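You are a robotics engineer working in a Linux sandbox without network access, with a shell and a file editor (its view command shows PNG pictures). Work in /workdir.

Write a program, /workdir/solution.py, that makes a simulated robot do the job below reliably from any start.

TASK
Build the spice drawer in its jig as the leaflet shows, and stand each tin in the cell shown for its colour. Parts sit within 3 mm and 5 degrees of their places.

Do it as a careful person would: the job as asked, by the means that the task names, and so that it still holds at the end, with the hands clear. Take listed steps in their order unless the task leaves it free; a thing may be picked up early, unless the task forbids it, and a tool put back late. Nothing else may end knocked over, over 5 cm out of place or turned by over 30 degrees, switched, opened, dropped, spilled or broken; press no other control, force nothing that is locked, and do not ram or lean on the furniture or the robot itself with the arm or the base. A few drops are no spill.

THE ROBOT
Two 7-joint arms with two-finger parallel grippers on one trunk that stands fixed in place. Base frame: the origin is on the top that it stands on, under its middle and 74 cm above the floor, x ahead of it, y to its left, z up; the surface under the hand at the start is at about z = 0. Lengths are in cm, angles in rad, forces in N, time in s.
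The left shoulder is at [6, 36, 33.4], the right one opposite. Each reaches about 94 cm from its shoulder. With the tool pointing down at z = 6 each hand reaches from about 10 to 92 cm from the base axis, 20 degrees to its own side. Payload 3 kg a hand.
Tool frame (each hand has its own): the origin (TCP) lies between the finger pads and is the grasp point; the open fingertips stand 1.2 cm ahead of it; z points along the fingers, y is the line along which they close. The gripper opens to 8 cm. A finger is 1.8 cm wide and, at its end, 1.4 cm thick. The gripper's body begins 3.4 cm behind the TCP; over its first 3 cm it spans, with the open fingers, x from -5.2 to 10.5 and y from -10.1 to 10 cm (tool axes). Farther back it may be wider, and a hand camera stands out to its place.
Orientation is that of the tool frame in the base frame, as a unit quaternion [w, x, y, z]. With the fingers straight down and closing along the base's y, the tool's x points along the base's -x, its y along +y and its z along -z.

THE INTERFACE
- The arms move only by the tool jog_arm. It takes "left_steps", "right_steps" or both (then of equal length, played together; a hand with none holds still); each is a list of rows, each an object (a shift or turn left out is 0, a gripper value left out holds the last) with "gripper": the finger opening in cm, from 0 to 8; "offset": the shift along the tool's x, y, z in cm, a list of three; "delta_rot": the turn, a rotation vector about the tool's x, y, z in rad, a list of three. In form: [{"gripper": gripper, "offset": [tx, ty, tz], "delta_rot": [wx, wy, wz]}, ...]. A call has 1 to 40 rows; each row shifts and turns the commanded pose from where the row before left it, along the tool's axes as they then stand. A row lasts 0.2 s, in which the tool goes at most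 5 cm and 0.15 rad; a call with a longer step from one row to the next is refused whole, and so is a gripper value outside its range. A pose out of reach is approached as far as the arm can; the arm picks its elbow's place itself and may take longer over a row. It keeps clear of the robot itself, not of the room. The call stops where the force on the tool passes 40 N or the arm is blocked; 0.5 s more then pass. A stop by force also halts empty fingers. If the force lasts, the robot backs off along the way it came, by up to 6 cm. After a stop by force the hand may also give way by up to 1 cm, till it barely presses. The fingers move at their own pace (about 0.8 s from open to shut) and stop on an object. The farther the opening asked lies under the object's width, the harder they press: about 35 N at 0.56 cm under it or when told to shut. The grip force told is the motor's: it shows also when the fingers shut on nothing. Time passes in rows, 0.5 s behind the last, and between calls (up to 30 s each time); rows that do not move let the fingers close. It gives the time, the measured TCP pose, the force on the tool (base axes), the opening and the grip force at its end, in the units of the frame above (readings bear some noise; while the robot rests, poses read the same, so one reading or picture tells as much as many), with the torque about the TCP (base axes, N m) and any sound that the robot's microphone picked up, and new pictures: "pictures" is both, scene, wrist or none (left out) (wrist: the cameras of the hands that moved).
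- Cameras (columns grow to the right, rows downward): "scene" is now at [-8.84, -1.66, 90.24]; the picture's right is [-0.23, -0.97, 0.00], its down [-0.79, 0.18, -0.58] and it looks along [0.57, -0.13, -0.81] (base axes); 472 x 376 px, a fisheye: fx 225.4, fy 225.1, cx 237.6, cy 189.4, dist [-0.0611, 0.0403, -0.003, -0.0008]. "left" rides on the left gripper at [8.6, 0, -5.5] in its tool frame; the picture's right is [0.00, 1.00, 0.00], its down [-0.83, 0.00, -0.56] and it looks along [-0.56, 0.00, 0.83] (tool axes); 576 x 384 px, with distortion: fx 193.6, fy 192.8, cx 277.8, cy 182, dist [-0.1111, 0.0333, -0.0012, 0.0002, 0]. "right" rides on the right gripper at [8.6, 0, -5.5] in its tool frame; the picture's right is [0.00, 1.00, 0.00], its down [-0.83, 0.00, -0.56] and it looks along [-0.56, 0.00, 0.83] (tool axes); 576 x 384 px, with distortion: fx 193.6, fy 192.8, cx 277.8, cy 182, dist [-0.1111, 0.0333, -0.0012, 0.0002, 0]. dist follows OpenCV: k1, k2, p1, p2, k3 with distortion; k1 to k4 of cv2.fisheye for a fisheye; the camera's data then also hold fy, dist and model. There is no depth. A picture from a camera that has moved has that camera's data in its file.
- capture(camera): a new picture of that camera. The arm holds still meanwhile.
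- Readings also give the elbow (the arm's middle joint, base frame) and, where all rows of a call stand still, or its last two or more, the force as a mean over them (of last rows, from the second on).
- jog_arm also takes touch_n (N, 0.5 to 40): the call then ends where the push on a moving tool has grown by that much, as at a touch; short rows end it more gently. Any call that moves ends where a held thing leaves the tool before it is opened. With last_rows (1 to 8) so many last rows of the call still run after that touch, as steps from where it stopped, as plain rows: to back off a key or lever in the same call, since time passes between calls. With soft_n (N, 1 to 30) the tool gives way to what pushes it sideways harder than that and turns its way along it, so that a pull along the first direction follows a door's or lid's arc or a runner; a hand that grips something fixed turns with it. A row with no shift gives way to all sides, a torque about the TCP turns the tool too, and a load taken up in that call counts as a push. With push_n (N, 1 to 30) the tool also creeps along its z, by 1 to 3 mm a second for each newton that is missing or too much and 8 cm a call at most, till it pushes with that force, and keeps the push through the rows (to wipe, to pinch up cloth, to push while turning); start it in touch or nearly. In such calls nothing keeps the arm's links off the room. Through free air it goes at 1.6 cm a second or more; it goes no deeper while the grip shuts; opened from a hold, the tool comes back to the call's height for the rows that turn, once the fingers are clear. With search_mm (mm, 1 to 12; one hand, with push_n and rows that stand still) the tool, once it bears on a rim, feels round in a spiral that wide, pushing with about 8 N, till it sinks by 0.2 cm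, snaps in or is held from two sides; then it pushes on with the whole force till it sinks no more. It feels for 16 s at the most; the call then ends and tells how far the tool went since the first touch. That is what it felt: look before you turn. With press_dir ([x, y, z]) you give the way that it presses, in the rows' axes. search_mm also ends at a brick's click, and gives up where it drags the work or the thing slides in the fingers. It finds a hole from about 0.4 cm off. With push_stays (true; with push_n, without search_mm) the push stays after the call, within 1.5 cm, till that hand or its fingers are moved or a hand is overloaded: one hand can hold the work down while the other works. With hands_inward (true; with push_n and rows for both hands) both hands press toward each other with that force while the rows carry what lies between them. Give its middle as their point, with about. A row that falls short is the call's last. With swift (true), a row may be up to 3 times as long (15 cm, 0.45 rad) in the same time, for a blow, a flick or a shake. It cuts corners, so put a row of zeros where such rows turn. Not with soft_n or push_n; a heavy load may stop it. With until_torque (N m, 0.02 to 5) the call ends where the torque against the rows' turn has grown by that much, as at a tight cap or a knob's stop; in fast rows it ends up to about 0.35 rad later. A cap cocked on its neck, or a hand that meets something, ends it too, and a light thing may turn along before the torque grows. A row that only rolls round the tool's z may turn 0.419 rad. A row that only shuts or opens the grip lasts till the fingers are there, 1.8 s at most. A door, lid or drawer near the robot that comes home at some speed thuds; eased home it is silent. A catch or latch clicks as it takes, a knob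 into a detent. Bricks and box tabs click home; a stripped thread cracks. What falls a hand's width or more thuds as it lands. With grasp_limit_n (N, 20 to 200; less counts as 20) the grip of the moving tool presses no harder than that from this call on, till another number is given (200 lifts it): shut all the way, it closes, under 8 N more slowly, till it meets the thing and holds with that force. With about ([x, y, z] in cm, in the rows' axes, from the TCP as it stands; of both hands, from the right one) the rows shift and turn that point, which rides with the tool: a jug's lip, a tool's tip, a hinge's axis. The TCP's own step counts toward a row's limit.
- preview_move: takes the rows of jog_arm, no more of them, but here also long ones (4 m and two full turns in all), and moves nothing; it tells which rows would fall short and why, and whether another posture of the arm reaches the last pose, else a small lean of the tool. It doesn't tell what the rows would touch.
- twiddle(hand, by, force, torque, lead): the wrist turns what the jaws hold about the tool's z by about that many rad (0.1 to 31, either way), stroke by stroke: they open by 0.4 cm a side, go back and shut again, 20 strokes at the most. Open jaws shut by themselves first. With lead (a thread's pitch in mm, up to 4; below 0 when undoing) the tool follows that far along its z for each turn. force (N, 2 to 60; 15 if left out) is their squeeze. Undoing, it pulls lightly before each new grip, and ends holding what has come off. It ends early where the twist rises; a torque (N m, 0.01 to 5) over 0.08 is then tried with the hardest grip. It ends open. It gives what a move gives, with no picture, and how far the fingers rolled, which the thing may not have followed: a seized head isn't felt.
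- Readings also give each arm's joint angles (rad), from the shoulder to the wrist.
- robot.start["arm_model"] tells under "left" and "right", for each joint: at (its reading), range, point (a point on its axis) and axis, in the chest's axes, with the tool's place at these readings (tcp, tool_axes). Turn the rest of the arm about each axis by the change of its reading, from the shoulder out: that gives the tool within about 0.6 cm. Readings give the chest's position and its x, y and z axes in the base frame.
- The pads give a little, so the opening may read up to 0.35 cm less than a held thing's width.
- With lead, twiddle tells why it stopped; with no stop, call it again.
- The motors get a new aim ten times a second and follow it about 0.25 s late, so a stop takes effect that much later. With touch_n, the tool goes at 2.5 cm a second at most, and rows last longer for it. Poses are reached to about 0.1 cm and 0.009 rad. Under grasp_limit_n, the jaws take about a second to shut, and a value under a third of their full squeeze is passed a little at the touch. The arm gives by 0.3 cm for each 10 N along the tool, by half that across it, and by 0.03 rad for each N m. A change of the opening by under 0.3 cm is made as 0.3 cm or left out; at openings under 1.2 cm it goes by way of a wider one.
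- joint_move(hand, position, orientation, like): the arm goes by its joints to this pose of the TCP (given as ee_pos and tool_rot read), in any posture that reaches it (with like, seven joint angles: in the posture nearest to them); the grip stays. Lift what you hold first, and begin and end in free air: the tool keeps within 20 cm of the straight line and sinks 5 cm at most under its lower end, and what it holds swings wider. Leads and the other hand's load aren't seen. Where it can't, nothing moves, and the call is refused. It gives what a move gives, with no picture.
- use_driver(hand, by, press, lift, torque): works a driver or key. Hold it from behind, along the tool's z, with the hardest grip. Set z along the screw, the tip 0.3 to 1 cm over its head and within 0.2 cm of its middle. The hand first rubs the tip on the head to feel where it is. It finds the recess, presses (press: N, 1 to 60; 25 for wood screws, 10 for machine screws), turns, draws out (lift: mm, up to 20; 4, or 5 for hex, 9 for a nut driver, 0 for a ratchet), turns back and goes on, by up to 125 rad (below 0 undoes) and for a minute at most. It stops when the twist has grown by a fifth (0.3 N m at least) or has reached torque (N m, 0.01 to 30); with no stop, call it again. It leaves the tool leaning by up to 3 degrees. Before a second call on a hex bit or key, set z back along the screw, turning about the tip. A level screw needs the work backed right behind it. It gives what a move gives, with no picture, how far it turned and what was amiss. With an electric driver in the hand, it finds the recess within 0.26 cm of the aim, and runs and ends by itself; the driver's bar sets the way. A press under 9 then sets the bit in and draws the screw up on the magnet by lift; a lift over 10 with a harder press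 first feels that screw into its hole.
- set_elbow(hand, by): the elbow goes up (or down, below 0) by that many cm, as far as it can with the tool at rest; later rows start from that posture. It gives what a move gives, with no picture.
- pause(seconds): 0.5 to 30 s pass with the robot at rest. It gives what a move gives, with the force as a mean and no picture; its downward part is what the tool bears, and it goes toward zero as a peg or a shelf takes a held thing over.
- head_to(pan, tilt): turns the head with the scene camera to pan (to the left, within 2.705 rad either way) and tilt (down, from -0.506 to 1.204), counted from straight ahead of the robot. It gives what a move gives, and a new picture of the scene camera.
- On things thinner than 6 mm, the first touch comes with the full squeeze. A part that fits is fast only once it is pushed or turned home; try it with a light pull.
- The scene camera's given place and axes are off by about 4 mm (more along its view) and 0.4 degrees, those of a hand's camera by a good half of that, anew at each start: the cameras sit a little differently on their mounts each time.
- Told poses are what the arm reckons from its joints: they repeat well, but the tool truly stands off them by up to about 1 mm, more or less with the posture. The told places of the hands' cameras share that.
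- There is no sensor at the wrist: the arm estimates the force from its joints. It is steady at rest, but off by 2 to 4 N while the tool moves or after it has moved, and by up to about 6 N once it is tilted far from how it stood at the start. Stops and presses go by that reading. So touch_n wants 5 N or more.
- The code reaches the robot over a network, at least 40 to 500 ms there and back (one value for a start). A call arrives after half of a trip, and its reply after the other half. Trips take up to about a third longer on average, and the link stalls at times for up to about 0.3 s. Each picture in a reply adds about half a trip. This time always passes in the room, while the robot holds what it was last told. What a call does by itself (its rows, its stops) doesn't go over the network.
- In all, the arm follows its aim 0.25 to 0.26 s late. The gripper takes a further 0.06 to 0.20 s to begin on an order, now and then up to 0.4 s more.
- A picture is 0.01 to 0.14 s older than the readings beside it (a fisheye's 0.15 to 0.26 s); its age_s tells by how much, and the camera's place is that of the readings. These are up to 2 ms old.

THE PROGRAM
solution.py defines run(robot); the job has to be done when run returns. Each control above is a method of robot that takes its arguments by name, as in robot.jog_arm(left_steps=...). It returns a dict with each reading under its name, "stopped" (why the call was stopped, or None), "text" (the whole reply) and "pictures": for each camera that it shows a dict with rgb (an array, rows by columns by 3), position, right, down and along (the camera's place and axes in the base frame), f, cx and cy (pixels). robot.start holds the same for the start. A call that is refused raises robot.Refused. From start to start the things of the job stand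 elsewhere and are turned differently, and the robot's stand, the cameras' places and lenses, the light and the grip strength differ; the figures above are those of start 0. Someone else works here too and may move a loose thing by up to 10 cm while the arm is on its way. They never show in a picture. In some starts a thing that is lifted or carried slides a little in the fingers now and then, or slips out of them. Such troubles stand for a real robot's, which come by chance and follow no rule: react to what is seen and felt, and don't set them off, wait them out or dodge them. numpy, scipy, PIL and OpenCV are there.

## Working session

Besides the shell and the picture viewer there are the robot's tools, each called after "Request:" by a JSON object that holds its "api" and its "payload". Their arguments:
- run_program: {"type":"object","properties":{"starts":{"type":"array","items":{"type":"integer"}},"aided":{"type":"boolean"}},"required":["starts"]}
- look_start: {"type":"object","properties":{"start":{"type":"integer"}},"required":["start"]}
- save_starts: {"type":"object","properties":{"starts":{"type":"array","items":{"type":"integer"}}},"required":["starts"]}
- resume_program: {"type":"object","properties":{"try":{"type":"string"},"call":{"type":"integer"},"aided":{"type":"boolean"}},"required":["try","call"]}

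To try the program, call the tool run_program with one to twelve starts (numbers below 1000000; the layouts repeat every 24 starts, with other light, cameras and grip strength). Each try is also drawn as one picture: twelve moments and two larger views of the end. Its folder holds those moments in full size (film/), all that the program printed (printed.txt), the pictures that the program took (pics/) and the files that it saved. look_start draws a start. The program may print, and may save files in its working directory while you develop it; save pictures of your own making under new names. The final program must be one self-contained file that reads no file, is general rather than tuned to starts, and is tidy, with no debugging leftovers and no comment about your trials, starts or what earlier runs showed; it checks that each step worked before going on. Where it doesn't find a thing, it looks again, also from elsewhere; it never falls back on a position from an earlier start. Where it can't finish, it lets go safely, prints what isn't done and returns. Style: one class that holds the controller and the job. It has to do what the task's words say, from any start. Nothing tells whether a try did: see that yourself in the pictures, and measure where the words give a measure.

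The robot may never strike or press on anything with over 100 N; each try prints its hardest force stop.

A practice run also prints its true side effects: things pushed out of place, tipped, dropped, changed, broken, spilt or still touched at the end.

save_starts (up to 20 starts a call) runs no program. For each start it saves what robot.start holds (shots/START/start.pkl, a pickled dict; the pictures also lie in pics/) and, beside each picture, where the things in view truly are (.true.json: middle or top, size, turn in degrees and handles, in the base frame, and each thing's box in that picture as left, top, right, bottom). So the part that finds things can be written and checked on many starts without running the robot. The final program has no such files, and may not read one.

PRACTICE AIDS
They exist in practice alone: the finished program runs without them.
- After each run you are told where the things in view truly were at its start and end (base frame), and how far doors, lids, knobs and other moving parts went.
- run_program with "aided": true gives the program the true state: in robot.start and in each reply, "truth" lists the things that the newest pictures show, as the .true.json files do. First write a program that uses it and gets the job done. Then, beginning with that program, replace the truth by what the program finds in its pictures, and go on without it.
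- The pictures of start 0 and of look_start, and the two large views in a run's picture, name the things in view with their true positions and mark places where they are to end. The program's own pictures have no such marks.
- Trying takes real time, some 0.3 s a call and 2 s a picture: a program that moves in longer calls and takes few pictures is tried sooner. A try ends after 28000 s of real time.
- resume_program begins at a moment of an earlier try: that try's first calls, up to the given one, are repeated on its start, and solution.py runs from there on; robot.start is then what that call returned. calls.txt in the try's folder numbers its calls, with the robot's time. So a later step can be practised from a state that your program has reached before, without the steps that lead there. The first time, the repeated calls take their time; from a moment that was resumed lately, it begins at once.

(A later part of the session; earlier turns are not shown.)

View /workdir/tmp/m1.png

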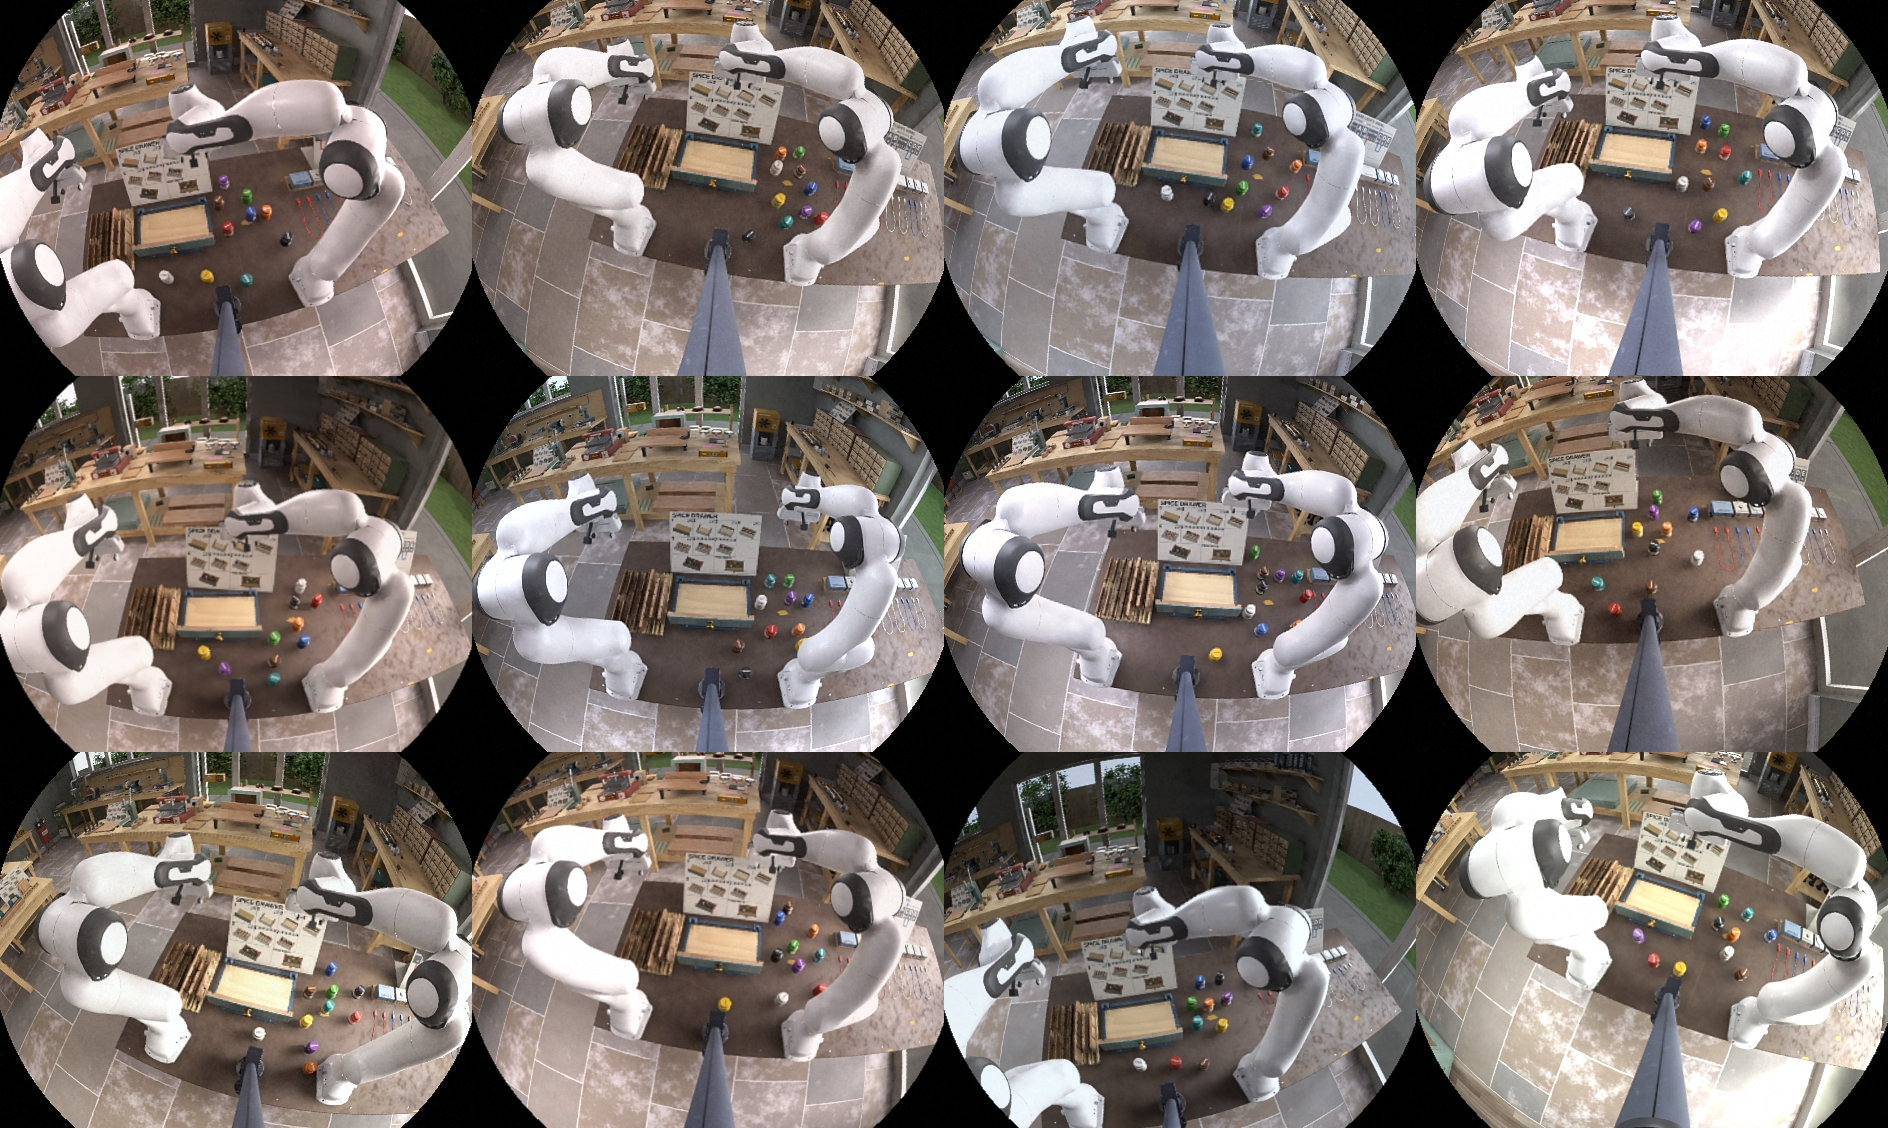

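View /workdir/tmp/m2.png

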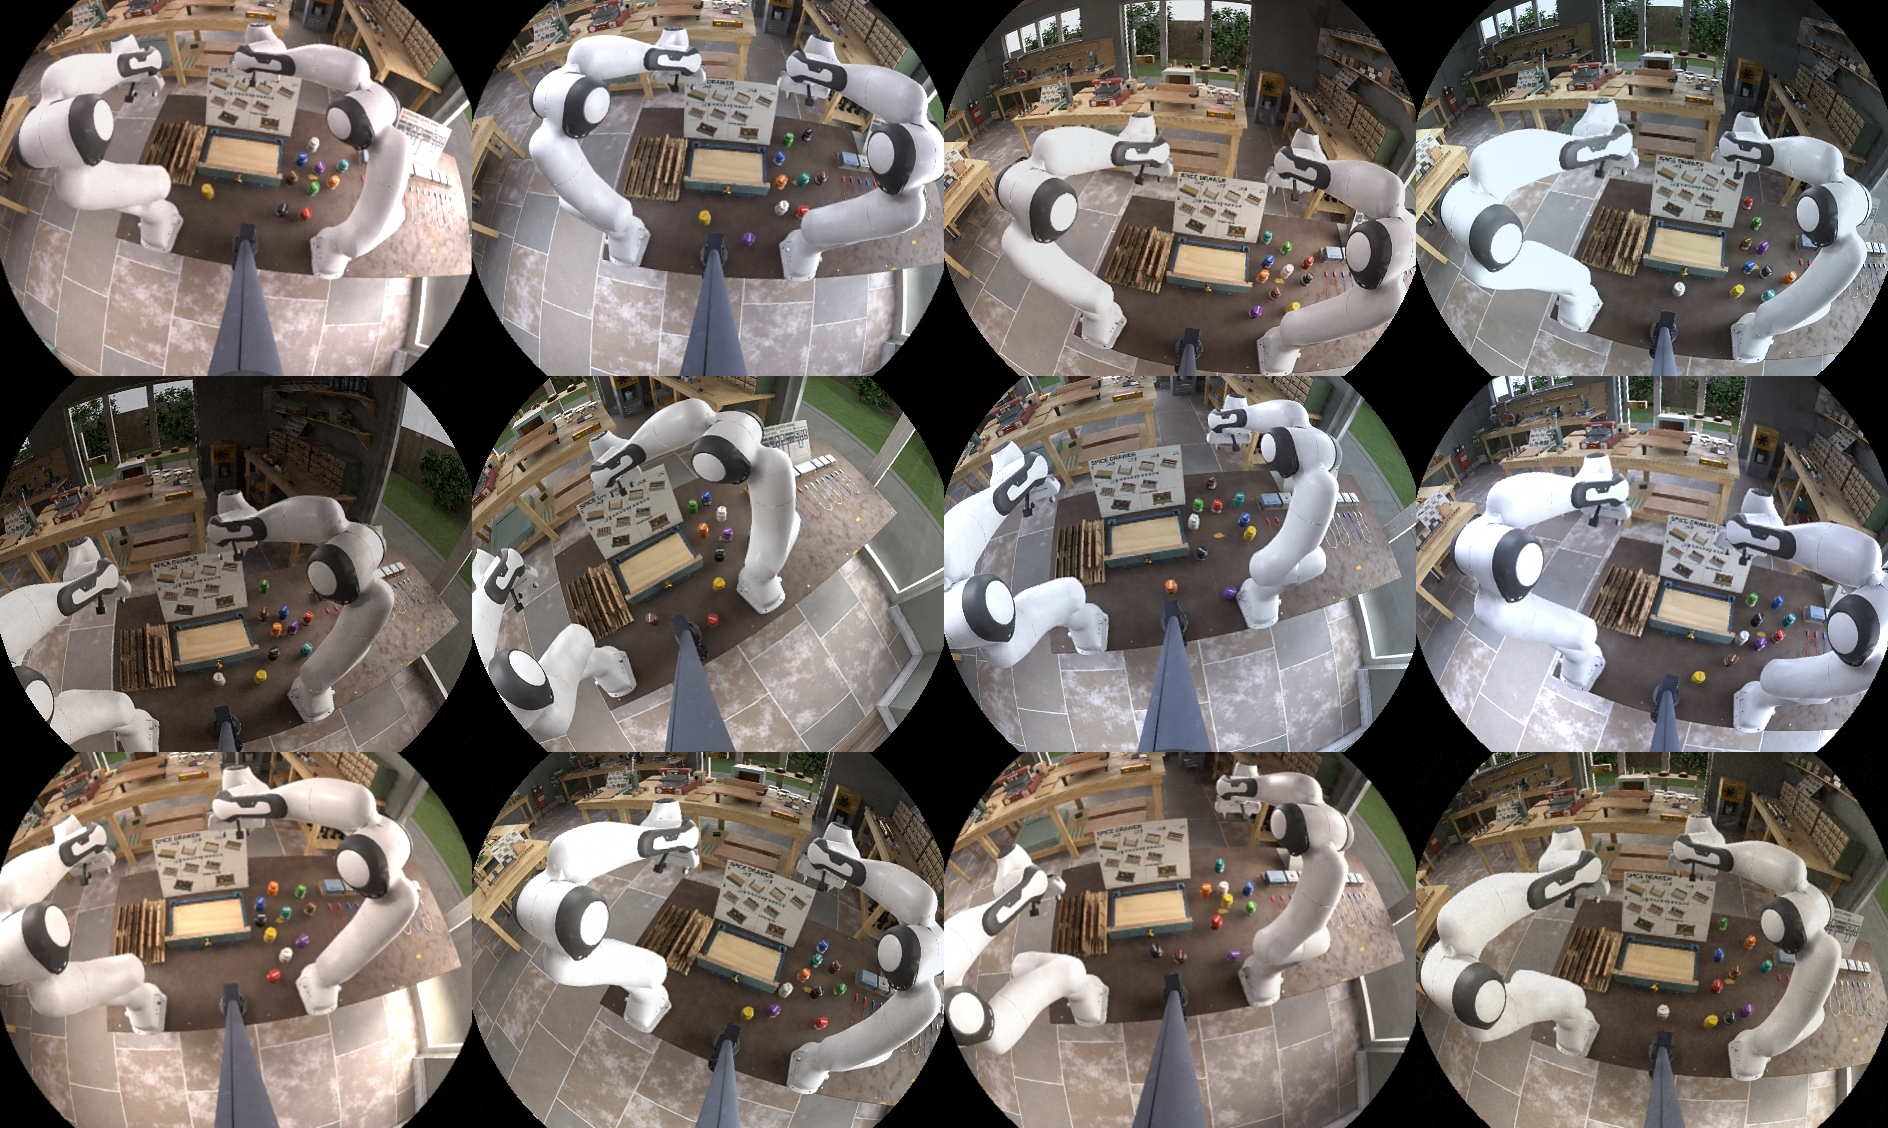

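View /workdir/tmp/m3.png

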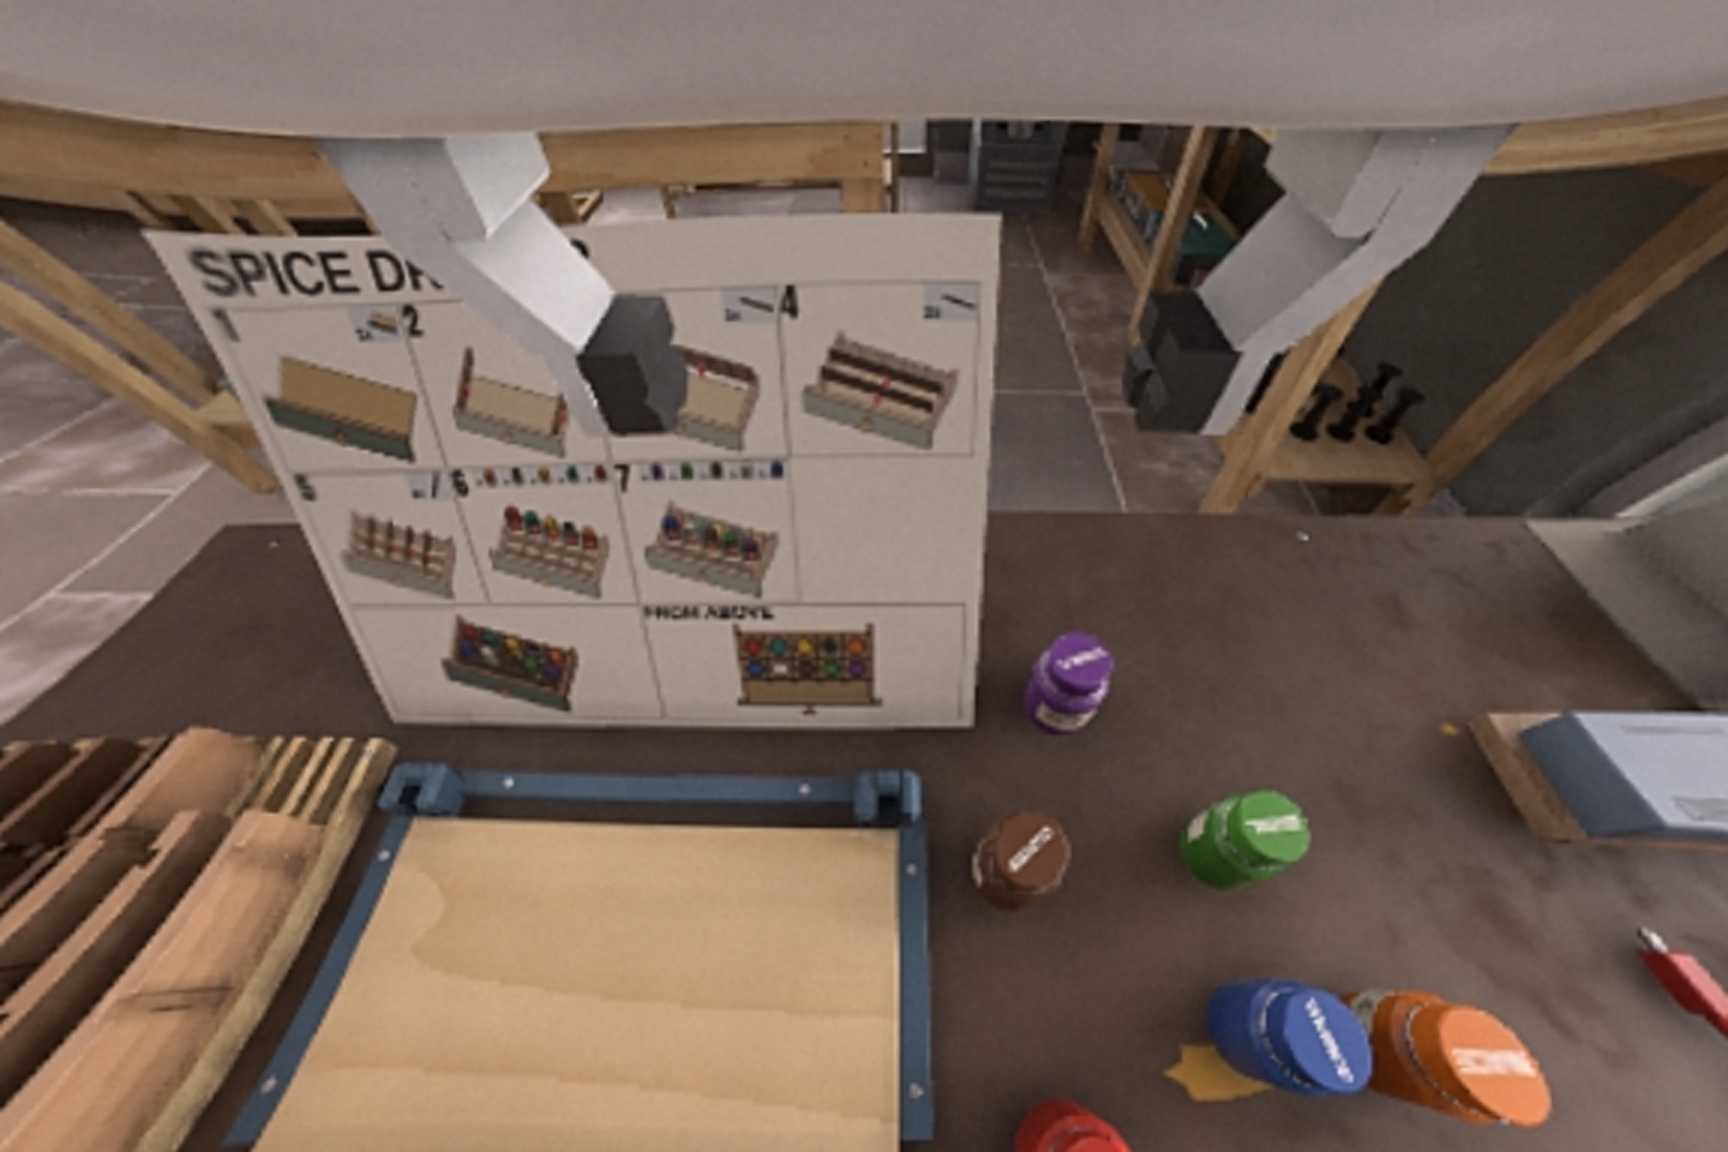

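```bash
cd /workdir; cat > dev/tr.py <<'E'
import json,pickle,sys
def things(i):
    T={}
    for c in ['scene','left','right']:
        for t in json.load(open(f'/workdir/shots/{i}/pics/000_{c}.true.json'))['things']:
            T[(t['name'],tuple(t['centre']))]=t
    return list(T.values())
if __name__=='__main__':
  for i in range(24):
    d=pickle.load(open(f'/workdir/shots/{i}/start.pkl','rb'))
    print('== ',i,d['left_ee_pos'],d['right_ee_pos'],d['chest position'],d['pictures']['scene']['position'])
    T=things(i)
    print('   ',' | '.join(f"{t['name'][:8]} {t['centre'][0]},{t['centre'][1]},{t['centre'][2]} y{t['yaw']:.0f} t{t['tilt']}" for t in T if 'tin' not in t['name']))
    print('   ',' | '.join(f"{t['name'][:-4]} {t['centre'][0]},{t['centre'][1]}" for t in T if 'tin' in t['name']))
    print('   ',set((t['name'] if 'tin' not in t['name'] else 'tin',tuple(t['size'])) for t in T), set(k for t in T for k in t))
E
python3 dev/tr.py
```

```text
==  0 [42.35, 49.88, 36.44] [48.51, 0.85, 32.53] [0.0, 0.0, 33.39] [-8.84 -1.66 90.24]
    drawer s 37.1,38.5,3.2 y0 t0 | drawer s 37.1,42.2,3.2 y0 t180 | drawer b 37.5,45.9,3.2 y0 t0 | long div 37.5,49.6,2.4 y0 t0 | long div 37.5,53.3,2.4 y0 t0 | short di 29.0,57.0,2.4 y0 t0 | short di 29.0,60.7,2.4 y0 t0 | short di 45.9,57.0,2.4 y0 t0 | short di 45.9,60.7,2.4 y0 t0
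    paprika 32.3,-7.1 | sage 9.0,-9.4 | turmeric 13.5,5.2 | pepper 22.1,-30.0 | mace 36.5,-25.0 | juniper 37.3,-18.2 | salt 16.0,21.6
    {('long divider', (30.5, 0.6, 3.6)), ('tin', (4.6, 4.6, 6.9)), ('short divider', (13.4, 0.6, 3.6)), ('drawer back', (30.5, 1.2, 5.2)), ('drawer side', (20.8, 1.2, 5.2))} {'size', 'tilt', 'box', 'centre', 'name', 'foot_top_z', 'yaw'}
==  1 [50.54, 44.26, 26.38] [60.71, 3.1, 29.69] [-0.01, -0.01, 33.4] [-10.27   1.14  88.76]
    drawer s 37.1,28.5,3.2 y0 t0 | drawer s 37.1,32.2,3.2 y0 t180 | drawer b 37.5,35.9,3.2 y0 t0 | long div 37.5,39.6,2.4 y0 t0 | long div 37.5,43.3,2.4 y0 t0 | short di 29.0,47.0,2.4 y0 t0 | short di 29.0,50.7,2.4 y0 t0 | short di 45.9,47.0,2.4 y0 t0 | short di 45.9,50.7,2.4 y0 t0
    paprika 20.1,-41.9 | sage 15.9,-25.6 | turmeric 24.8,-21.4 | pepper 8.2,-10.8 | mace 47.9,-21.3 | juniper 33.1,-36.3 | salt 40.1,-19.5
    {('long divider', (30.5, 0.6, 3.6)), ('tin', (4.6, 4.6, 6.9)), ('short divider', (13.4, 0.6, 3.6)), ('drawer back', (30.5, 1.2, 5.2)), ('drawer side', (20.8, 1.2, 5.2))} {'size', 'tilt', 'box', 'centre', 'name', 'foot_top_z', 'yaw'}
==  2 [48.31, 42.81, 36.38] [64.79, 0.24, 25.79] [-0.0, 0.0, 33.39] [-10.44   0.92  88.6 ]
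    drawer s 37.1,28.5,3.2 y0 t0 | drawer s 37.1,32.2,3.2 y0 t180 | drawer b 37.5,35.9,3.2 y0 t0 | long div 37.5,39.6,2.4 y0 t0 | long div 37.5,43.3,2.4 y0 t0 | short di 29.0,47.0,2.4 y0 t0 | short di 29.0,50.7,2.4 y0 t0 | short di 45.9,47.0,2.4 y0 t0 | short di 45.9,50.7,2.4 y0 t0
    paprika 28.0,-36.7 | sage 59.5,-24.4 | turmeric 18.9,-12.3 | pepper 20.2,-4.6 | mace 42.9,-44.6 | juniper 40.0,-19.8 | salt 20.0,12.7
    {('long divider', (30.5, 0.6, 3.6)), ('tin', (4.6, 4.6, 6.9)), ('short divider', (13.4, 0.6, 3.6)), ('drawer back', (30.5, 1.2, 5.2)), ('drawer side', (20.8, 1.2, 5.2))} {'size', 'tilt', 'box', 'centre', 'name', 'foot_top_z', 'yaw'}
==  3 [37.8, 47.88, 27.62] [53.9, 7.08, 32.26] [0.0, 0.01, 33.39] [-10.43   0.9   88.6 ]
    drawer s 37.1,38.5,3.2 y0 t0 | drawer s 37.1,42.2,3.2 y0 t180 | drawer b 37.5,45.9,3.2 y0 t0 | long div 37.5,49.6,2.4 y0 t0 | long div 37.5,53.3,2.4 y0 t0 | short di 29.0,57.0,2.4 y0 t0 | short di 29.0,60.7,2.4 y0 t0 | short di 45.9,57.0,2.4 y0 t0 | short di 45.9,60.7,2.4 y0 t0
    paprika 45.0,-23.8 | sage 34.3,-33.7 | turmeric 15.3,-22.8 | pepper 10.6,13.7 | mace 46.2,-12.4 | juniper 61.2,-13.9 | salt 26.4,-5.6
    {('long divider', (30.5, 0.6, 3.6)), ('tin', (4.6, 4.6, 6.9)), ('short divider', (13.4, 0.6, 3.6)), ('drawer back', (30.5, 1.2, 5.2)), ('drawer side', (20.8, 1.2, 5.2))} {'size', 'tilt', 'box', 'centre', 'name', 'foot_top_z', 'yaw'}
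==  4 [43.19, 49.4, 36.5] [58.02, -4.61, 26.72] [0.01, -0.0, 33.39] [-8.21 -0.21 90.84]
    drawer s 37.1,28.5,3.2 y0 t0 | drawer s 37.1,32.2,3.2 y0 t180 | drawer b 37.5,35.9,3.2 y0 t0 | long div 37.5,39.6,2.4 y0 t0 | long div 37.5,43.3,2.4 y0 t0 | short di 29.0,47.0,2.4 y0 t0 | short di 29.0,50.7,2.4 y0 t0 | short di 45.9,47.0,2.4 y0 t0 | short di 45.9,50.7,2.4 y0 t0
    paprika 43.0,-38.4 | sage 7.8,-14.3 | turmeric 19.9,13.1 | pepper 43.1,-27.4 | mace 31.5,-27.1 | juniper 23.1,-28.5 | salt 52.0,-32.1
    {('long divider', (30.5, 0.6, 3.6)), ('tin', (4.6, 4.6, 6.9)), ('short divider', (13.4, 0.6, 3.6)), ('drawer back', (30.5, 1.2, 5.2)), ('drawer side', (20.8, 1.2, 5.2))} {'size', 'tilt', 'box', 'centre', 'name', 'foot_top_z', 'yaw'}
==  5 [48.25, 46.7, 33.2] [69.44, -36.08, 24.13] [-0.01, -0.01, 33.41] [-8.45  0.44 90.51]
    drawer s 37.1,23.5,3.2 y0 t0 | drawer s 37.1,27.2,3.2 y0 t180 | drawer b 37.5,30.9,3.2 y0 t0 | long div 37.5,34.6,2.4 y0 t0 | long div 37.5,38.3,2.4 y0 t0 | short di 29.0,42.0,2.4 y0 t0 | short di 29.0,45.7,2.4 y0 t0 | short di 45.9,42.0,2.4 y0 t0 | short di 45.9,45.7,2.4 y0 t0
    paprika 24.6,-23.5 | sage 50.2,-25.2 | turmeric 18.3,-37.5 | pepper 7.1,-12.6 | mace 25.2,-36.3 | juniper 40.1,-43.1 | salt 38.9,-19.9
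    {('long divider', (30.5, 0.6, 3.6)), ('tin', (4.6, 4.6, 6.9)), ('short divider', (13.4, 0.6, 3.6)), ('drawer back', (30.5, 1.2, 5.2)), ('drawer side', (20.8, 1.2, 5.2))} {'size', 'tilt', 'box', 'centre', 'name', 'foot_top_z', 'yaw'}
==  6 [49.64, 29.16, 28.25] [62.4, -19.65, 29.3] [0.0, -0.01, 33.39] [-8.73  0.6  90.18]
    drawer s 37.1,18.5,3.2 y0 t0 | drawer s 37.1,22.2,3.2 y0 t180 | drawer b 37.5,25.9,3.2 y0 t0 | long div 37.5,29.6,2.4 y0 t0 | long div 37.5,33.3,2.4 y0 t0 | short di 29.0,37.0,2.4 y0 t0 | short di 29.0,40.7,2.4 y0 t0 | short di 45.9,37.0,2.4 y0 t0 | short di 45.9,40.7,2.4 y0 t0
    paprika 37.5,-55.6 | sage 48.4,-52.8 | turmeric 9.8,-10.8 | pepper 41.3,-32.2 | mace 22.1,-47.5 | juniper 20.7,-30.0 | salt 29.1,-25.1
    {('long divider', (30.5, 0.6, 3.6)), ('tin', (4.6, 4.6, 6.9)), ('short divider', (13.4, 0.6, 3.6)), ('drawer back', (30.5, 1.2, 5.2)), ('drawer side', (20.8, 1.2, 5.2))} {'size', 'tilt', 'box', 'centre', 'name', 'foot_top_z', 'yaw'}
==  7 [40.4, 54.1, 36.24] [61.61, 1.89, 34.18] [0.01, -0.01, 33.41] [-10.37  -0.3   88.6 ]
    drawer s 37.1,48.5,3.2 y0 t0 | drawer s 37.1,52.2,3.2 y0 t180 | drawer b 37.5,55.9,3.2 y0 t0 | long div 37.5,59.6,2.4 y0 t0 | long div 37.5,63.3,2.4 y0 t0 | short di 29.0,67.0,2.4 y0 t0 | short di 29.0,70.7,2.4 y0 t0 | short di 45.9,67.0,2.4 y0 t0 | short di 45.9,70.7,2.4 y0 t0
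    paprika 5.3,13.3 | sage 15.9,20.1 | turmeric 40.0,3.4 | pepper 30.7,-3.5 | mace 39.3,-9.5 | juniper 46.9,-22.4 | salt 25.1,-21.3
    {('long divider', (30.5, 0.6, 3.6)), ('tin', (4.6, 4.6, 6.9)), ('short divider', (13.4, 0.6, 3.6)), ('drawer back', (30.5, 1.2, 5.2)), ('drawer side', (20.8, 1.2, 5.2))} {'size', 'tilt', 'box', 'centre', 'name', 'foot_top_z', 'yaw'}
==  8 [49.22, 38.91, 32.85] [52.24, -7.74, 31.82] [-0.01, 0.0, 33.41] [-8.78  2.08 90.45]
    drawer s 32.1,28.5,3.2 y0 t0 | drawer s 32.1,32.2,3.2 y0 t180 | drawer b 32.5,35.9,3.2 y0 t0 | long div 32.5,39.6,2.4 y0 t0 | long div 32.5,43.3,2.4 y0 t0 | short di 24.0,47.0,2.4 y0 t0 | short di 24.0,50.7,2.4 y0 t0 | short di 40.9,47.0,2.4 y0 t0 | short di 40.9,50.7,2.4 y0 t0
    paprika 29.7,-40.1 | sage 32.3,-26.2 | turmeric 23.9,-17.5 | pepper 43.1,-41.6 | mace 4.9,-22.8 | juniper 52.3,-26.1 | salt 14.3,0.4
    {('long divider', (30.5, 0.6, 3.6)), ('tin', (4.6, 4.6, 6.9)), ('short divider', (13.4, 0.6, 3.6)), ('drawer back', (30.5, 1.2, 5.2)), ('drawer side', (20.8, 1.2, 5.2))} {'size', 'tilt', 'box', 'centre', 'name', 'foot_top_z', 'yaw'}
==  9 [53.7, 43.42, 28.23] [65.96, -14.22, 26.67] [-0.01, -0.0, 33.4] [-9.41  0.96 89.48]
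    drawer s 37.1,23.5,3.2 y0 t0 | drawer s 37.1,27.2,3.2 y0 t180 | drawer b 37.5,30.9,3.2 y0 t0 | long div 37.5,34.6,2.4 y0 t0 | long div 37.5,38.3,2.4 y0 t0 | short di 29.0,42.0,2.4 y0 t0 | short di 29.0,45.7,2.4 y0 t0 | short di 45.9,42.0,2.4 y0 t0 | short di 45.9,45.7,2.4 y0 t0
    paprika 21.8,-43.1 | sage 38.8,-44.0 | turmeric 11.9,-2.2 | pepper 36.3,-22.7 | mace 51.9,-41.9 | juniper 56.6,-24.2 | salt 16.4,-25.1
    {('long divider', (30.5, 0.6, 3.6)), ('tin', (4.6, 4.6, 6.9)), ('short divider', (13.4, 0.6, 3.6)), ('drawer back', (30.5, 1.2, 5.2)), ('drawer side', (20.8, 1.2, 5.2))} {'size', 'tilt', 'box', 'centre', 'name', 'foot_top_z', 'yaw'}
==  10 [41.4, 44.25, 36.18] [56.48, -4.31, 27.52] [-0.0, -0.0, 33.41] [-7.82 -1.84 91.83]
    drawer s 37.1,28.5,3.2 y0 t0 | drawer s 37.1,32.2,3.2 y0 t180 | drawer b 37.5,35.9,3.2 y0 t0 | long div 37.5,39.6,2.4 y0 t0 | long div 37.5,43.3,2.4 y0 t0 | short di 29.0,47.0,2.4 y0 t0 | short di 29.0,50.7,2.4 y0 t0 | short di 45.9,47.0,2.4 y0 t0 | short di 45.9,50.7,2.4 y0 t0
    paprika 16.7,-5.0 | sage 32.8,-18.0 | turmeric 28.6,-28.0 | pepper 54.1,-35.3 | mace 40.3,-25.3 | juniper 53.7,-25.1 | salt 18.5,9.1
    {('long divider', (30.5, 0.6, 3.6)), ('tin', (4.6, 4.6, 6.9)), ('short divider', (13.4, 0.6, 3.6)), ('drawer back', (30.5, 1.2, 5.2)), ('drawer side', (20.8, 1.2, 5.2))} {'size', 'tilt', 'box', 'centre', 'name', 'foot_top_z', 'yaw'}
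==  11 [38.89, 57.91, 27.59] [47.67, 8.89, 36.07] [-0.01, -0.01, 33.41] [-10.74   2.03  88.61]
    drawer s 37.1,38.5,3.2 y0 t0 | drawer s 37.1,42.2,3.2 y0 t180 | drawer b 37.5,45.9,3.2 y0 t0 | long div 37.5,49.6,2.4 y0 t0 | long div 37.5,53.3,2.4 y0 t0 | short di 29.0,57.0,2.4 y0 t0 | short di 29.0,60.7,2.4 y0 t0 | short di 45.9,57.0,2.4 y0 t0 | short di 45.9,60.7,2.4 y0 t0
    paprika 12.4,10.4 | sage 48.4,-22.2 | turmeric 13.0,-0.3 | pepper 38.1,-9.9 | mace 35.6,-17.9 | juniper 42.3,-35.9 | salt 26.4,-17.0
    {('long divider', (30.5, 0.6, 3.6)), ('tin', (4.6, 4.6, 6.9)), ('short divider', (13.4, 0.6, 3.6)), ('drawer back', (30.5, 1.2, 5.2)), ('drawer side', (20.8, 1.2, 5.2))} {'size', 'tilt', 'box', 'centre', 'name', 'foot_top_z', 'yaw'}
==  12 [46.41, 48.64, 30.66] [62.5, 6.21, 26.06] [0.01, -0.0, 33.39] [-10.44   0.93  88.61]
    drawer s 37.1,28.5,3.2 y0 t0 | drawer s 37.1,32.2,3.2 y0 t180 | drawer b 37.5,35.9,3.2 y0 t0 | long div 37.5,39.6,2.4 y0 t0 | long div 37.5,43.3,2.4 y0 t0 | short di 29.0,47.0,2.4 y0 t0 | short di 29.0,50.7,2.4 y0 t0 | short di 45.9,47.0,2.4 y0 t0 | short di 45.9,50.7,2.4 y0 t0
    paprika 16.1,-22.3 | sage 42.1,-40.0 | turmeric 19.5,18.4 | pepper 16.6,-12.7 | mace 32.7,-34.7 | juniper 41.5,-19.4 | salt 50.7,-25.0
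    {('long divider', (30.5, 0.6, 3.6)), ('tin', (4.6, 4.6, 6.9)), ('short divider', (13.4, 0.6, 3.6)), ('drawer back', (30.5, 1.2, 5.2)), ('drawer side', (20.8, 1.2, 5.2))} {'size', 'tilt', 'box', 'centre', 'name', 'foot_top_z', 'yaw'}
==  13 [61.44, 18.81, 28.1] [55.84, -28.49, 33.26] [-0.02, 0.01, 33.39] [-10.05   0.53  88.87]
    drawer s 37.1,18.5,3.2 y0 t0 | drawer s 37.1,22.2,3.2 y0 t180 | drawer b 37.5,25.9,3.2 y0 t0 | long div 37.5,29.6,2.4 y0 t0 | long div 37.5,33.3,2.4 y0 t0 | short di 29.0,37.0,2.4 y0 t0 | short di 29.0,40.7,2.4 y0 t0 | short di 45.9,37.0,2.4 y0 t0 | short di 45.9,40.7,2.4 y0 t0
    paprika 20.0,-35.8 | sage 35.4,-37.7 | turmeric 14.6,4.8 | pepper 62.3,-43.7 | mace 33.2,-26.6 | juniper 45.2,-26.7 | salt 21.4,-26.7
    {('long divider', (30.5, 0.6, 3.6)), ('tin', (4.6, 4.6, 6.9)), ('short divider', (13.4, 0.6, 3.6)), ('drawer back', (30.5, 1.2, 5.2)), ('drawer side', (20.8, 1.2, 5.2))} {'size', 'tilt', 'box', 'centre', 'name', 'foot_top_z', 'yaw'}
==  14 [56.96, 27.55, 32.47] [57.83, -28.26, 34.03] [-0.02, 0.01, 33.42] [-7.83  1.59 91.71]
    drawer s 37.1,18.5,3.2 y0 t0 | drawer s 37.1,22.2,3.2 y0 t180 | drawer b 37.5,25.9,3.2 y0 t0 | long div 37.5,29.6,2.4 y0 t0 | long div 37.5,33.3,2.4 y0 t0 | short di 29.0,37.0,2.4 y0 t0 | short di 29.0,40.7,2.4 y0 t0 | short di 45.9,37.0,2.4 y0 t0 | short di 45.9,40.7,2.4 y0 t0
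    paprika 44.3,-50.6 | sage 57.0,-29.0 | turmeric 20.6,-41.0 | pepper 35.2,-49.4 | mace 35.4,-26.6 | juniper 43.2,-29.1 | salt 39.0,-38.7
    {('long divider', (30.5, 0.6, 3.6)), ('tin', (4.6, 4.6, 6.9)), ('short divider', (13.4, 0.6, 3.6)), ('drawer back', (30.5, 1.2, 5.2)), ('drawer side', (20.8, 1.2, 5.2))} {'size', 'tilt', 'box', 'centre', 'name', 'foot_top_z', 'yaw'}
==  15 [46.73, 29.92, 35.92] [63.56, -16.16, 29.1] [-0.01, -0.01, 33.38] [-8.24  1.72 91.08]
    drawer s 37.1,18.5,3.2 y0 t0 | drawer s 37.1,22.2,3.2 y0 t180 | drawer b 37.5,25.9,3.2 y0 t0 | long div 37.5,29.6,2.4 y0 t0 | long div 37.5,33.3,2.4 y0 t0 | short di 29.0,37.0,2.4 y0 t0 | short di 29.0,40.7,2.4 y0 t0 | short di 45.9,37.0,2.4 y0 t0 | short di 45.9,40.7,2.4 y0 t0
    paprika 70.4,-31.9 | sage 20.2,-41.3 | turmeric 21.4,-26.7 | pepper 31.6,-40.3 | mace 29.6,-53.2 | juniper 33.1,-31.5 | salt 19.1,-2.2
    {('long divider', (30.5, 0.6, 3.6)), ('tin', (4.6, 4.6, 6.9)), ('short divider', (13.4, 0.6, 3.6)), ('drawer back', (30.5, 1.2, 5.2)), ('drawer side', (20.8, 1.2, 5.2))} {'size', 'tilt', 'box', 'centre', 'name', 'foot_top_z', 'yaw'}
==  16 [45.91, 32.02, 32.73] [59.97, -17.59, 31.71] [0.0, -0.0, 33.4] [-7.95 -2.15 91.7 ]
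    drawer s 37.1,18.5,3.2 y0 t0 | drawer s 37.1,22.2,3.2 y0 t180 | drawer b 37.5,25.9,3.2 y0 t0 | long div 37.5,29.6,2.4 y0 t0 | long div 37.5,33.3,2.4 y0 t0 | short di 29.0,37.0,2.4 y0 t0 | short di 29.0,40.7,2.4 y0 t0 | short di 45.9,37.0,2.4 y0 t0 | short di 45.9,40.7,2.4 y0 t0
    paprika 37.6,-48.7 | sage 22.7,-41.1 | turmeric 17.0,-18.1 | pepper 25.7,-26.8 | mace 36.7,-31.8 | juniper 44.7,-38.7 | salt 20.3,-1.8
    {('long divider', (30.5, 0.6, 3.6)), ('tin', (4.6, 4.6, 6.9)), ('short divider', (13.4, 0.6, 3.6)), ('drawer back', (30.5, 1.2, 5.2)), ('drawer side', (20.8, 1.2, 5.2))} {'size', 'tilt', 'box', 'centre', 'name', 'foot_top_z', 'yaw'}
==  17 [37.81, 46.87, 29.26] [59.49, -4.0, 26.57] [-0.0, 0.02, 33.39] [-10.97  -3.1   88.81]
    drawer s 32.1,18.5,3.2 y0 t0 | drawer s 32.1,22.2,3.2 y0 t180 | drawer b 32.5,25.9,3.2 y0 t0 | long div 32.5,29.6,2.4 y0 t0 | long div 32.5,33.3,2.4 y0 t0 | short di 24.0,37.0,2.4 y0 t0 | short di 24.0,40.7,2.4 y0 t0 | short di 40.9,37.0,2.4 y0 t0 | short di 40.9,40.7,2.4 y0 t0
    paprika 0.3,-11.2 | turmeric 11.3,-20.9 | pepper 22.7,-28.5 | mace 36.5,-28.7 | juniper 52.1,-39.7 | salt 40.3,-40.9 | cloves 12.6,9.2
    {('long divider', (30.5, 0.6, 3.6)), ('tin', (4.6, 4.6, 6.9)), ('short divider', (13.4, 0.6, 3.6)), ('drawer back', (30.5, 1.2, 5.2)), ('drawer side', (20.8, 1.2, 5.2))} {'size', 'tilt', 'box', 'centre', 'name', 'foot_top_z', 'yaw'}
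==  18 [42.76, 41.48, 35.59] [69.39, -35.93, 24.03] [-0.0, -0.01, 33.42] [-10.44  -0.94  88.6 ]
    drawer s 37.1,28.5,3.2 y0 t0 | drawer s 37.1,32.2,3.2 y0 t180 | drawer b 37.5,35.9,3.2 y0 t0 | long div 37.5,39.6,2.4 y0 t0 | long div 37.5,43.3,2.4 y0 t0 | short di 29.0,47.0,2.4 y0 t0 | short di 29.0,50.7,2.4 y0 t0 | short di 45.9,47.0,2.4 y0 t0 | short di 45.9,50.7,2.4 y0 t0
    paprika 49.1,-28.1 | sage 52.3,-40.3 | turmeric 32.8,-39.8 | pepper 26.3,-15.6 | mace 14.2,-1.1 | juniper 40.2,-39.2 | salt 42.4,-15.5
    {('long divider', (30.5, 0.6, 3.6)), ('tin', (4.6, 4.6, 6.9)), ('short divider', (13.4, 0.6, 3.6)), ('drawer back', (30.5, 1.2, 5.2)), ('drawer side', (20.8, 1.2, 5.2))} {'size', 'tilt', 'box', 'centre', 'name', 'foot_top_z', 'yaw'}
==  19 [50.66, 38.38, 34.28] [51.39, -13.36, 29.92] [0.0, 0.01, 33.38] [-8.65  2.14 90.64]
    drawer s 37.1,18.5,3.2 y0 t0 | drawer s 37.1,22.2,3.2 y0 t180 | drawer b 37.5,25.9,3.2 y0 t0 | long div 37.5,29.6,2.4 y0 t0 | long div 37.5,33.3,2.4 y0 t0 | short di 29.0,37.0,2.4 y0 t0 | short di 29.0,40.7,2.4 y0 t0 | short di 45.9,37.0,2.4 y0 t0 | short di 45.9,40.7,2.4 y0 t0
    paprika 34.0,-43.1 | sage 43.6,-49.2 | turmeric 10.0,-10.1 | pepper 40.7,-31.9 | juniper 52.4,-42.9 | salt 30.5,-25.2 | cloves 19.7,-21.7
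    {('long divider', (30.5, 0.6, 3.6)), ('tin', (4.6, 4.6, 6.9)), ('short divider', (13.4, 0.6, 3.6)), ('drawer back', (30.5, 1.2, 5.2)), ('drawer side', (20.8, 1.2, 5.2))} {'size', 'tilt', 'box', 'centre', 'name', 'foot_top_z', 'yaw'}
==  20 [48.41, 46.57, 33.95] [57.12, -8.35, 33.87] [-0.0, 0.02, 33.4] [-10.17  -0.72  88.78]
    drawer s 37.1,28.5,3.2 y0 t0 | drawer s 37.1,32.2,3.2 y0 t180 | drawer b 37.5,35.9,3.2 y0 t0 | long div 37.5,39.6,2.4 y0 t0 | long div 37.5,43.3,2.4 y0 t0 | short di 29.0,47.0,2.4 y0 t0 | short di 29.0,50.7,2.4 y0 t0 | short di 45.9,47.0,2.4 y0 t0 | short di 45.9,50.7,2.4 y0 t0
    paprika 9.6,-17.4 | sage 37.0,-27.9 | turmeric 27.3,-18.9 | pepper 35.0,-16.2 | mace 50.9,-25.0 | juniper 42.7,-17.3 | salt 17.6,-23.9
    {('long divider', (30.5, 0.6, 3.6)), ('tin', (4.6, 4.6, 6.9)), ('short divider', (13.4, 0.6, 3.6)), ('drawer back', (30.5, 1.2, 5.2)), ('drawer side', (20.8, 1.2, 5.2))} {'size', 'tilt', 'box', 'centre', 'name', 'foot_top_z', 'yaw'}
==  21 [45.84, 41.0, 35.62] [63.85, -12.22, 33.62] [0.0, 0.04, 33.4] [-9.62  2.71 89.77]
    drawer s 37.1,28.5,3.2 y0 t0 | drawer s 37.1,32.2,3.2 y0 t180 | drawer b 37.5,35.9,3.2 y0 t0 | long div 37.5,39.6,2.4 y0 t0 | long div 37.5,43.3,2.4 y0 t0 | short di 29.0,47.0,2.4 y0 t0 | short di 29.0,50.7,2.4 y0 t0 | short di 45.9,47.0,2.4 y0 t0 | short di 45.9,50.7,2.4 y0 t0
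    paprika 21.0,-34.4 | sage 49.3,-25.8 | turmeric 14.9,-2.9 | pepper 34.2,-29.4 | mace 39.6,-21.3 | juniper 58.2,-28.1 | salt 30.2,-15.0
    {('long divider', (30.5, 0.6, 3.6)), ('tin', (4.6, 4.6, 6.9)), ('short divider', (13.4, 0.6, 3.6)), ('drawer back', (30.5, 1.2, 5.2)), ('drawer side', (20.8, 1.2, 5.2))} {'size', 'tilt', 'box', 'centre', 'name', 'foot_top_z', 'yaw'}
==  22 [35.64, 43.25, 27.63] [69.45, -35.99, 27.65] [-0.01, -0.02, 33.39] [-10.41  -0.72  88.6 ]
    drawer s 37.1,28.5,3.2 y0 t0 | drawer s 37.1,32.2,3.2 y0 t180 | drawer b 37.5,35.9,3.2 y0 t0 | long div 37.5,39.6,2.4 y0 t0 | long div 37.5,43.3,2.4 y0 t0 | short di 29.0,47.0,2.4 y0 t0 | short di 29.0,50.7,2.4 y0 t0 | short di 45.9,47.0,2.4 y0 t0 | short di 45.9,50.7,2.4 y0 t0
    paprika 28.5,-21.1 | sage 59.3,-29.1 | turmeric 38.3,-28.0 | pepper 19.2,5.3 | mace 44.8,-19.5 | juniper 44.2,-40.0 | salt 45.2,-27.6
    {('long divider', (30.5, 0.6, 3.6)), ('tin', (4.6, 4.6, 6.9)), ('short divider', (13.4, 0.6, 3.6)), ('drawer back', (30.5, 1.2, 5.2)), ('drawer side', (20.8, 1.2, 5.2))} {'size', 'tilt', 'box', 'centre', 'name', 'foot_top_z', 'yaw'}
==  23 [41.83, 34.59, 36.17] [65.26, -2.33, 31.64] [0.01, 0.01, 33.39] [-8.9   1.19 90.06]
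    drawer s 37.1,28.5,3.2 y0 t0 | drawer s 37.1,32.2,3.2 y0 t180 | drawer b 37.5,35.9,3.2 y0 t0 | long div 37.5,39.6,2.4 y0 t0 | long div 37.5,43.3,2.4 y0 t0 | short di 29.0,47.0,2.4 y0 t0 | short di 29.0,50.7,2.4 y0 t0 | short di 45.9,47.0,2.4 y0 t0 | short di 45.9,50.7,2.4 y0 t0
    paprika 30.6,-19.1 | sage 43.3,-44.3 | turmeric 14.8,-17.6 | pepper 17.0,-26.0 | mace 56.2,-36.6 | juniper 46.6,-19.9 | salt 16.6,2.0
    {('long divider', (30.5, 0.6, 3.6)), ('tin', (4.6, 4.6, 6.9)), ('short divider', (13.4, 0.6, 3.6)), ('drawer back', (30.5, 1.2, 5.2)), ('drawer side', (20.8, 1.2, 5.2))} {'size', 'tilt', 'box', 'centre', 'name', 'foot_top_z', 'yaw'}
```

```bash
cd /workdir; cat > dev/lib.py <<'E'
import numpy as np, cv2, pickle, json
from scipy.spatial.transform import Rotation as Rot

def qmat(q):
    return Rot.from_quat([q[1],q[2],q[3],q[0]]).as_matrix()
DOWN=np.diag([-1.,1.,-1.])
def down(yaw=0.,pitch=0.,roll=0.):
    # yaw about base z (deg); pitch>0 tips the fingers towards +x of the yawed frame
    return Rot.from_euler('z',yaw,degrees=True).as_matrix()@Rot.from_euler('y',-pitch,degrees=True).as_matrix()@Rot.from_euler('x',roll,degrees=True).as_matrix()@DOWN
class Cam:
    def __init__(s,p):
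        s.rgb=p.get('rgb'); s.pos=np.array(p['position'],float)
        s.R=np.array([p['right'],p['down'],p['along']],float)
        s.K=np.array([[p['f'],0,p['cx']],[0,p.get('fy',p['f']),p['cy']],[0,0,1.]])
        s.d=np.array(p['dist'],float); s.fish=p.get('model')=='fisheye'
    def proj(s,P):
        P=np.asarray(P,float); sh=P.shape[:-1]
        c=(P.reshape(-1,3)-s.pos)@s.R.T
        if s.fish:
            r=np.hypot(c[:,0],c[:,1])+1e-12; th=np.arctan2(r,c[:,2]); t2=th*th
            td=th*(1+t2*(s.d[0]+t2*(s.d[1]+t2*(s.d[2]+t2*s.d[3]))))
            x=c[:,0]/r*td; y=c[:,1]/r*td
        else:
            z=np.maximum(c[:,2],1e-3); a=c[:,0]/z; b=c[:,1]/z; r2=a*a+b*b
            k1,k2,p1,p2,k3=s.d; f=1+r2*(k1+r2*(k2+r2*k3))
            x=a*f+2*p1*a*b+p2*(r2+2*a*a); y=b*f+p1*(r2+2*b*b)+2*p2*a*b
        return np.stack([s.K[0,0]*x+s.K[0,2],s.K[1,1]*y+s.K[1,2]],-1).reshape(sh+(2,))
    def ray(s,uv):
        uv=np.asarray(uv,float).reshape(-1,1,2)
        if s.fish: n=cv2.fisheye.undistortPoints(uv,s.K,s.d)
        else: n=cv2.undistortPointsIter(uv,s.K,s.d,None,None,(3,50,1e-9))
        n=n.reshape(-1,2); d=np.c_[n,np.ones(len(n))]@s.R
        return d/np.linalg.norm(d,axis=1,keepdims=True)
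    def hit(s,uv,z=0,ax=2):
        d=s.ray(uv); t=(z-s.pos[ax])/d[:,ax]
        return s.pos+d*t[:,None]
    def ortho(s,o,u,v,nu,nv):
        g=np.asarray(o,float)+np.arange(nu)[None,:,None]*np.asarray(u,float)+np.arange(nv)[:,None,None]*np.asarray(v,float)
        m=s.proj(g).astype(np.float32)
        return cv2.remap(s.rgb,m[...,0],m[...,1],cv2.INTER_CUBIC)
class Arm:
    def __init__(s,robot):
        s.r=robot; s.last=robot.start; s.n=0
    def pose(s,h):
        return np.array(s.last[h+'_ee_pos'],float),qmat(s.last[h+'_tool_rot'])
    def rows(s,p0,R0,p1,R1,step=4.,turn=0.14,grip=None):
        rv=Rot.from_matrix(R0.T@R1).as_rotvec()
        n=max(1,int(np.ceil(max(np.linalg.norm(p1-p0)/step,np.linalg.norm(rv)/turn))))
        out=[];R=R0;dR=Rot.from_rotvec(rv/n).as_matrix()
        for i in range(n):
            row={'offset':(R.T@(p1-p0)/n).tolist(),'delta_rot':(rv/n).tolist()}
            if grip is not None: row['gripper']=grip
            out.append(row); R=R@dR
        return out
    def go(s,h,p,R=None,step=4.,grip=None,**kw):
        p0,R0=s.pose(h); p=np.array(p,float)
        if R is None: R=R0
        rows=s.rows(p0,R0,p,R,step,grip=grip)
        while rows:
            s.last=s.r.jog_arm(**{h+'_steps':rows[:40]},**kw); rows=rows[40:]
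            if s.last['stopped']: print('STOPPED',s.last['stopped']); break
        p1,R1=s.pose(h)
        print(h,'go',np.round(p,2),'err',np.round(p1-p,2),np.round(Rot.from_matrix(R1@R.T).as_rotvec(),4),'t',s.last['time_s'],'F',s.last[h+'_wrist_force'],'w',s.last[h+'_width'])
        return s.last
    def snap(s,h):
        r=s.r.capture(camera=h)
        return r
E
cat > dev/e1.py <<'E'
def run(robot):
    A=Arm(robot)
    print(robot.start['truth'])
    A.go('right',[50,10,25],down(0,20)); r=A.snap('right'); print(r.keys(), r['text'])
    A.go('right',[55,17,20],down(0,35)); A.snap('right')
    A.go('right',[45,17,22],down(0,-20)); A.snap('right')
    A.go('right',[38,17,16],down(0,-30)); A.snap('right')
    A.go('right',[42,10,12],down(0,0)); A.snap('right')
    A.go('right',[35,15,14],down(90,0)); A.snap('right')
    A.go('right',[35,17,14],down(-90,0)); A.snap('right')
    A.go('right',[45,-25,30],down(0,0)); A.snap('right')
    A.go('left',[42,50,22],down(0,-30)); A.snap('left')
    A.go('left',[38,45,14],down(0,0)); A.snap('left')
    A.go('left',[37,42,14],down(90,0)); A.snap('left')
    A.go('left',[37,55,14],down(-90,0)); r=A.snap('left')
    print(r['truth'])
    A.snap('scene')
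E
cat dev/lib.py dev/e1.py > solution.py
python3 - <<'E'
import sys; sys.path.insert(0,'dev')
from lib import *
d=pickle.load(open('shots/0/start.pkl','rb'))
c=Cam(d['pictures']['right'])
def P(x,y): return [575-x/3,383-y/3]
print(c.hit([P(395,722),P(975,727)],0))
print(c.hit([P(415,818),P(898,828)],1))
print(c.hit([P(146,230),P(1000,213)],25))
print(c.hit([P(146,230),P(1000,213)],20))
E
```

```text
[[55.14499629 37.67860857  0.        ]
 [55.2655275  -4.88682005  0.        ]]
[[48.0967916  32.03909693  1.        ]
 [48.2170802   0.51272937  1.        ]]
[[74.18445325 42.41900092 25.        ]
 [74.8355494  -5.13348445 25.        ]]
[[87.42419561 58.46575553 20.        ]
 [88.32687451 -7.4609514  20.        ]]
```

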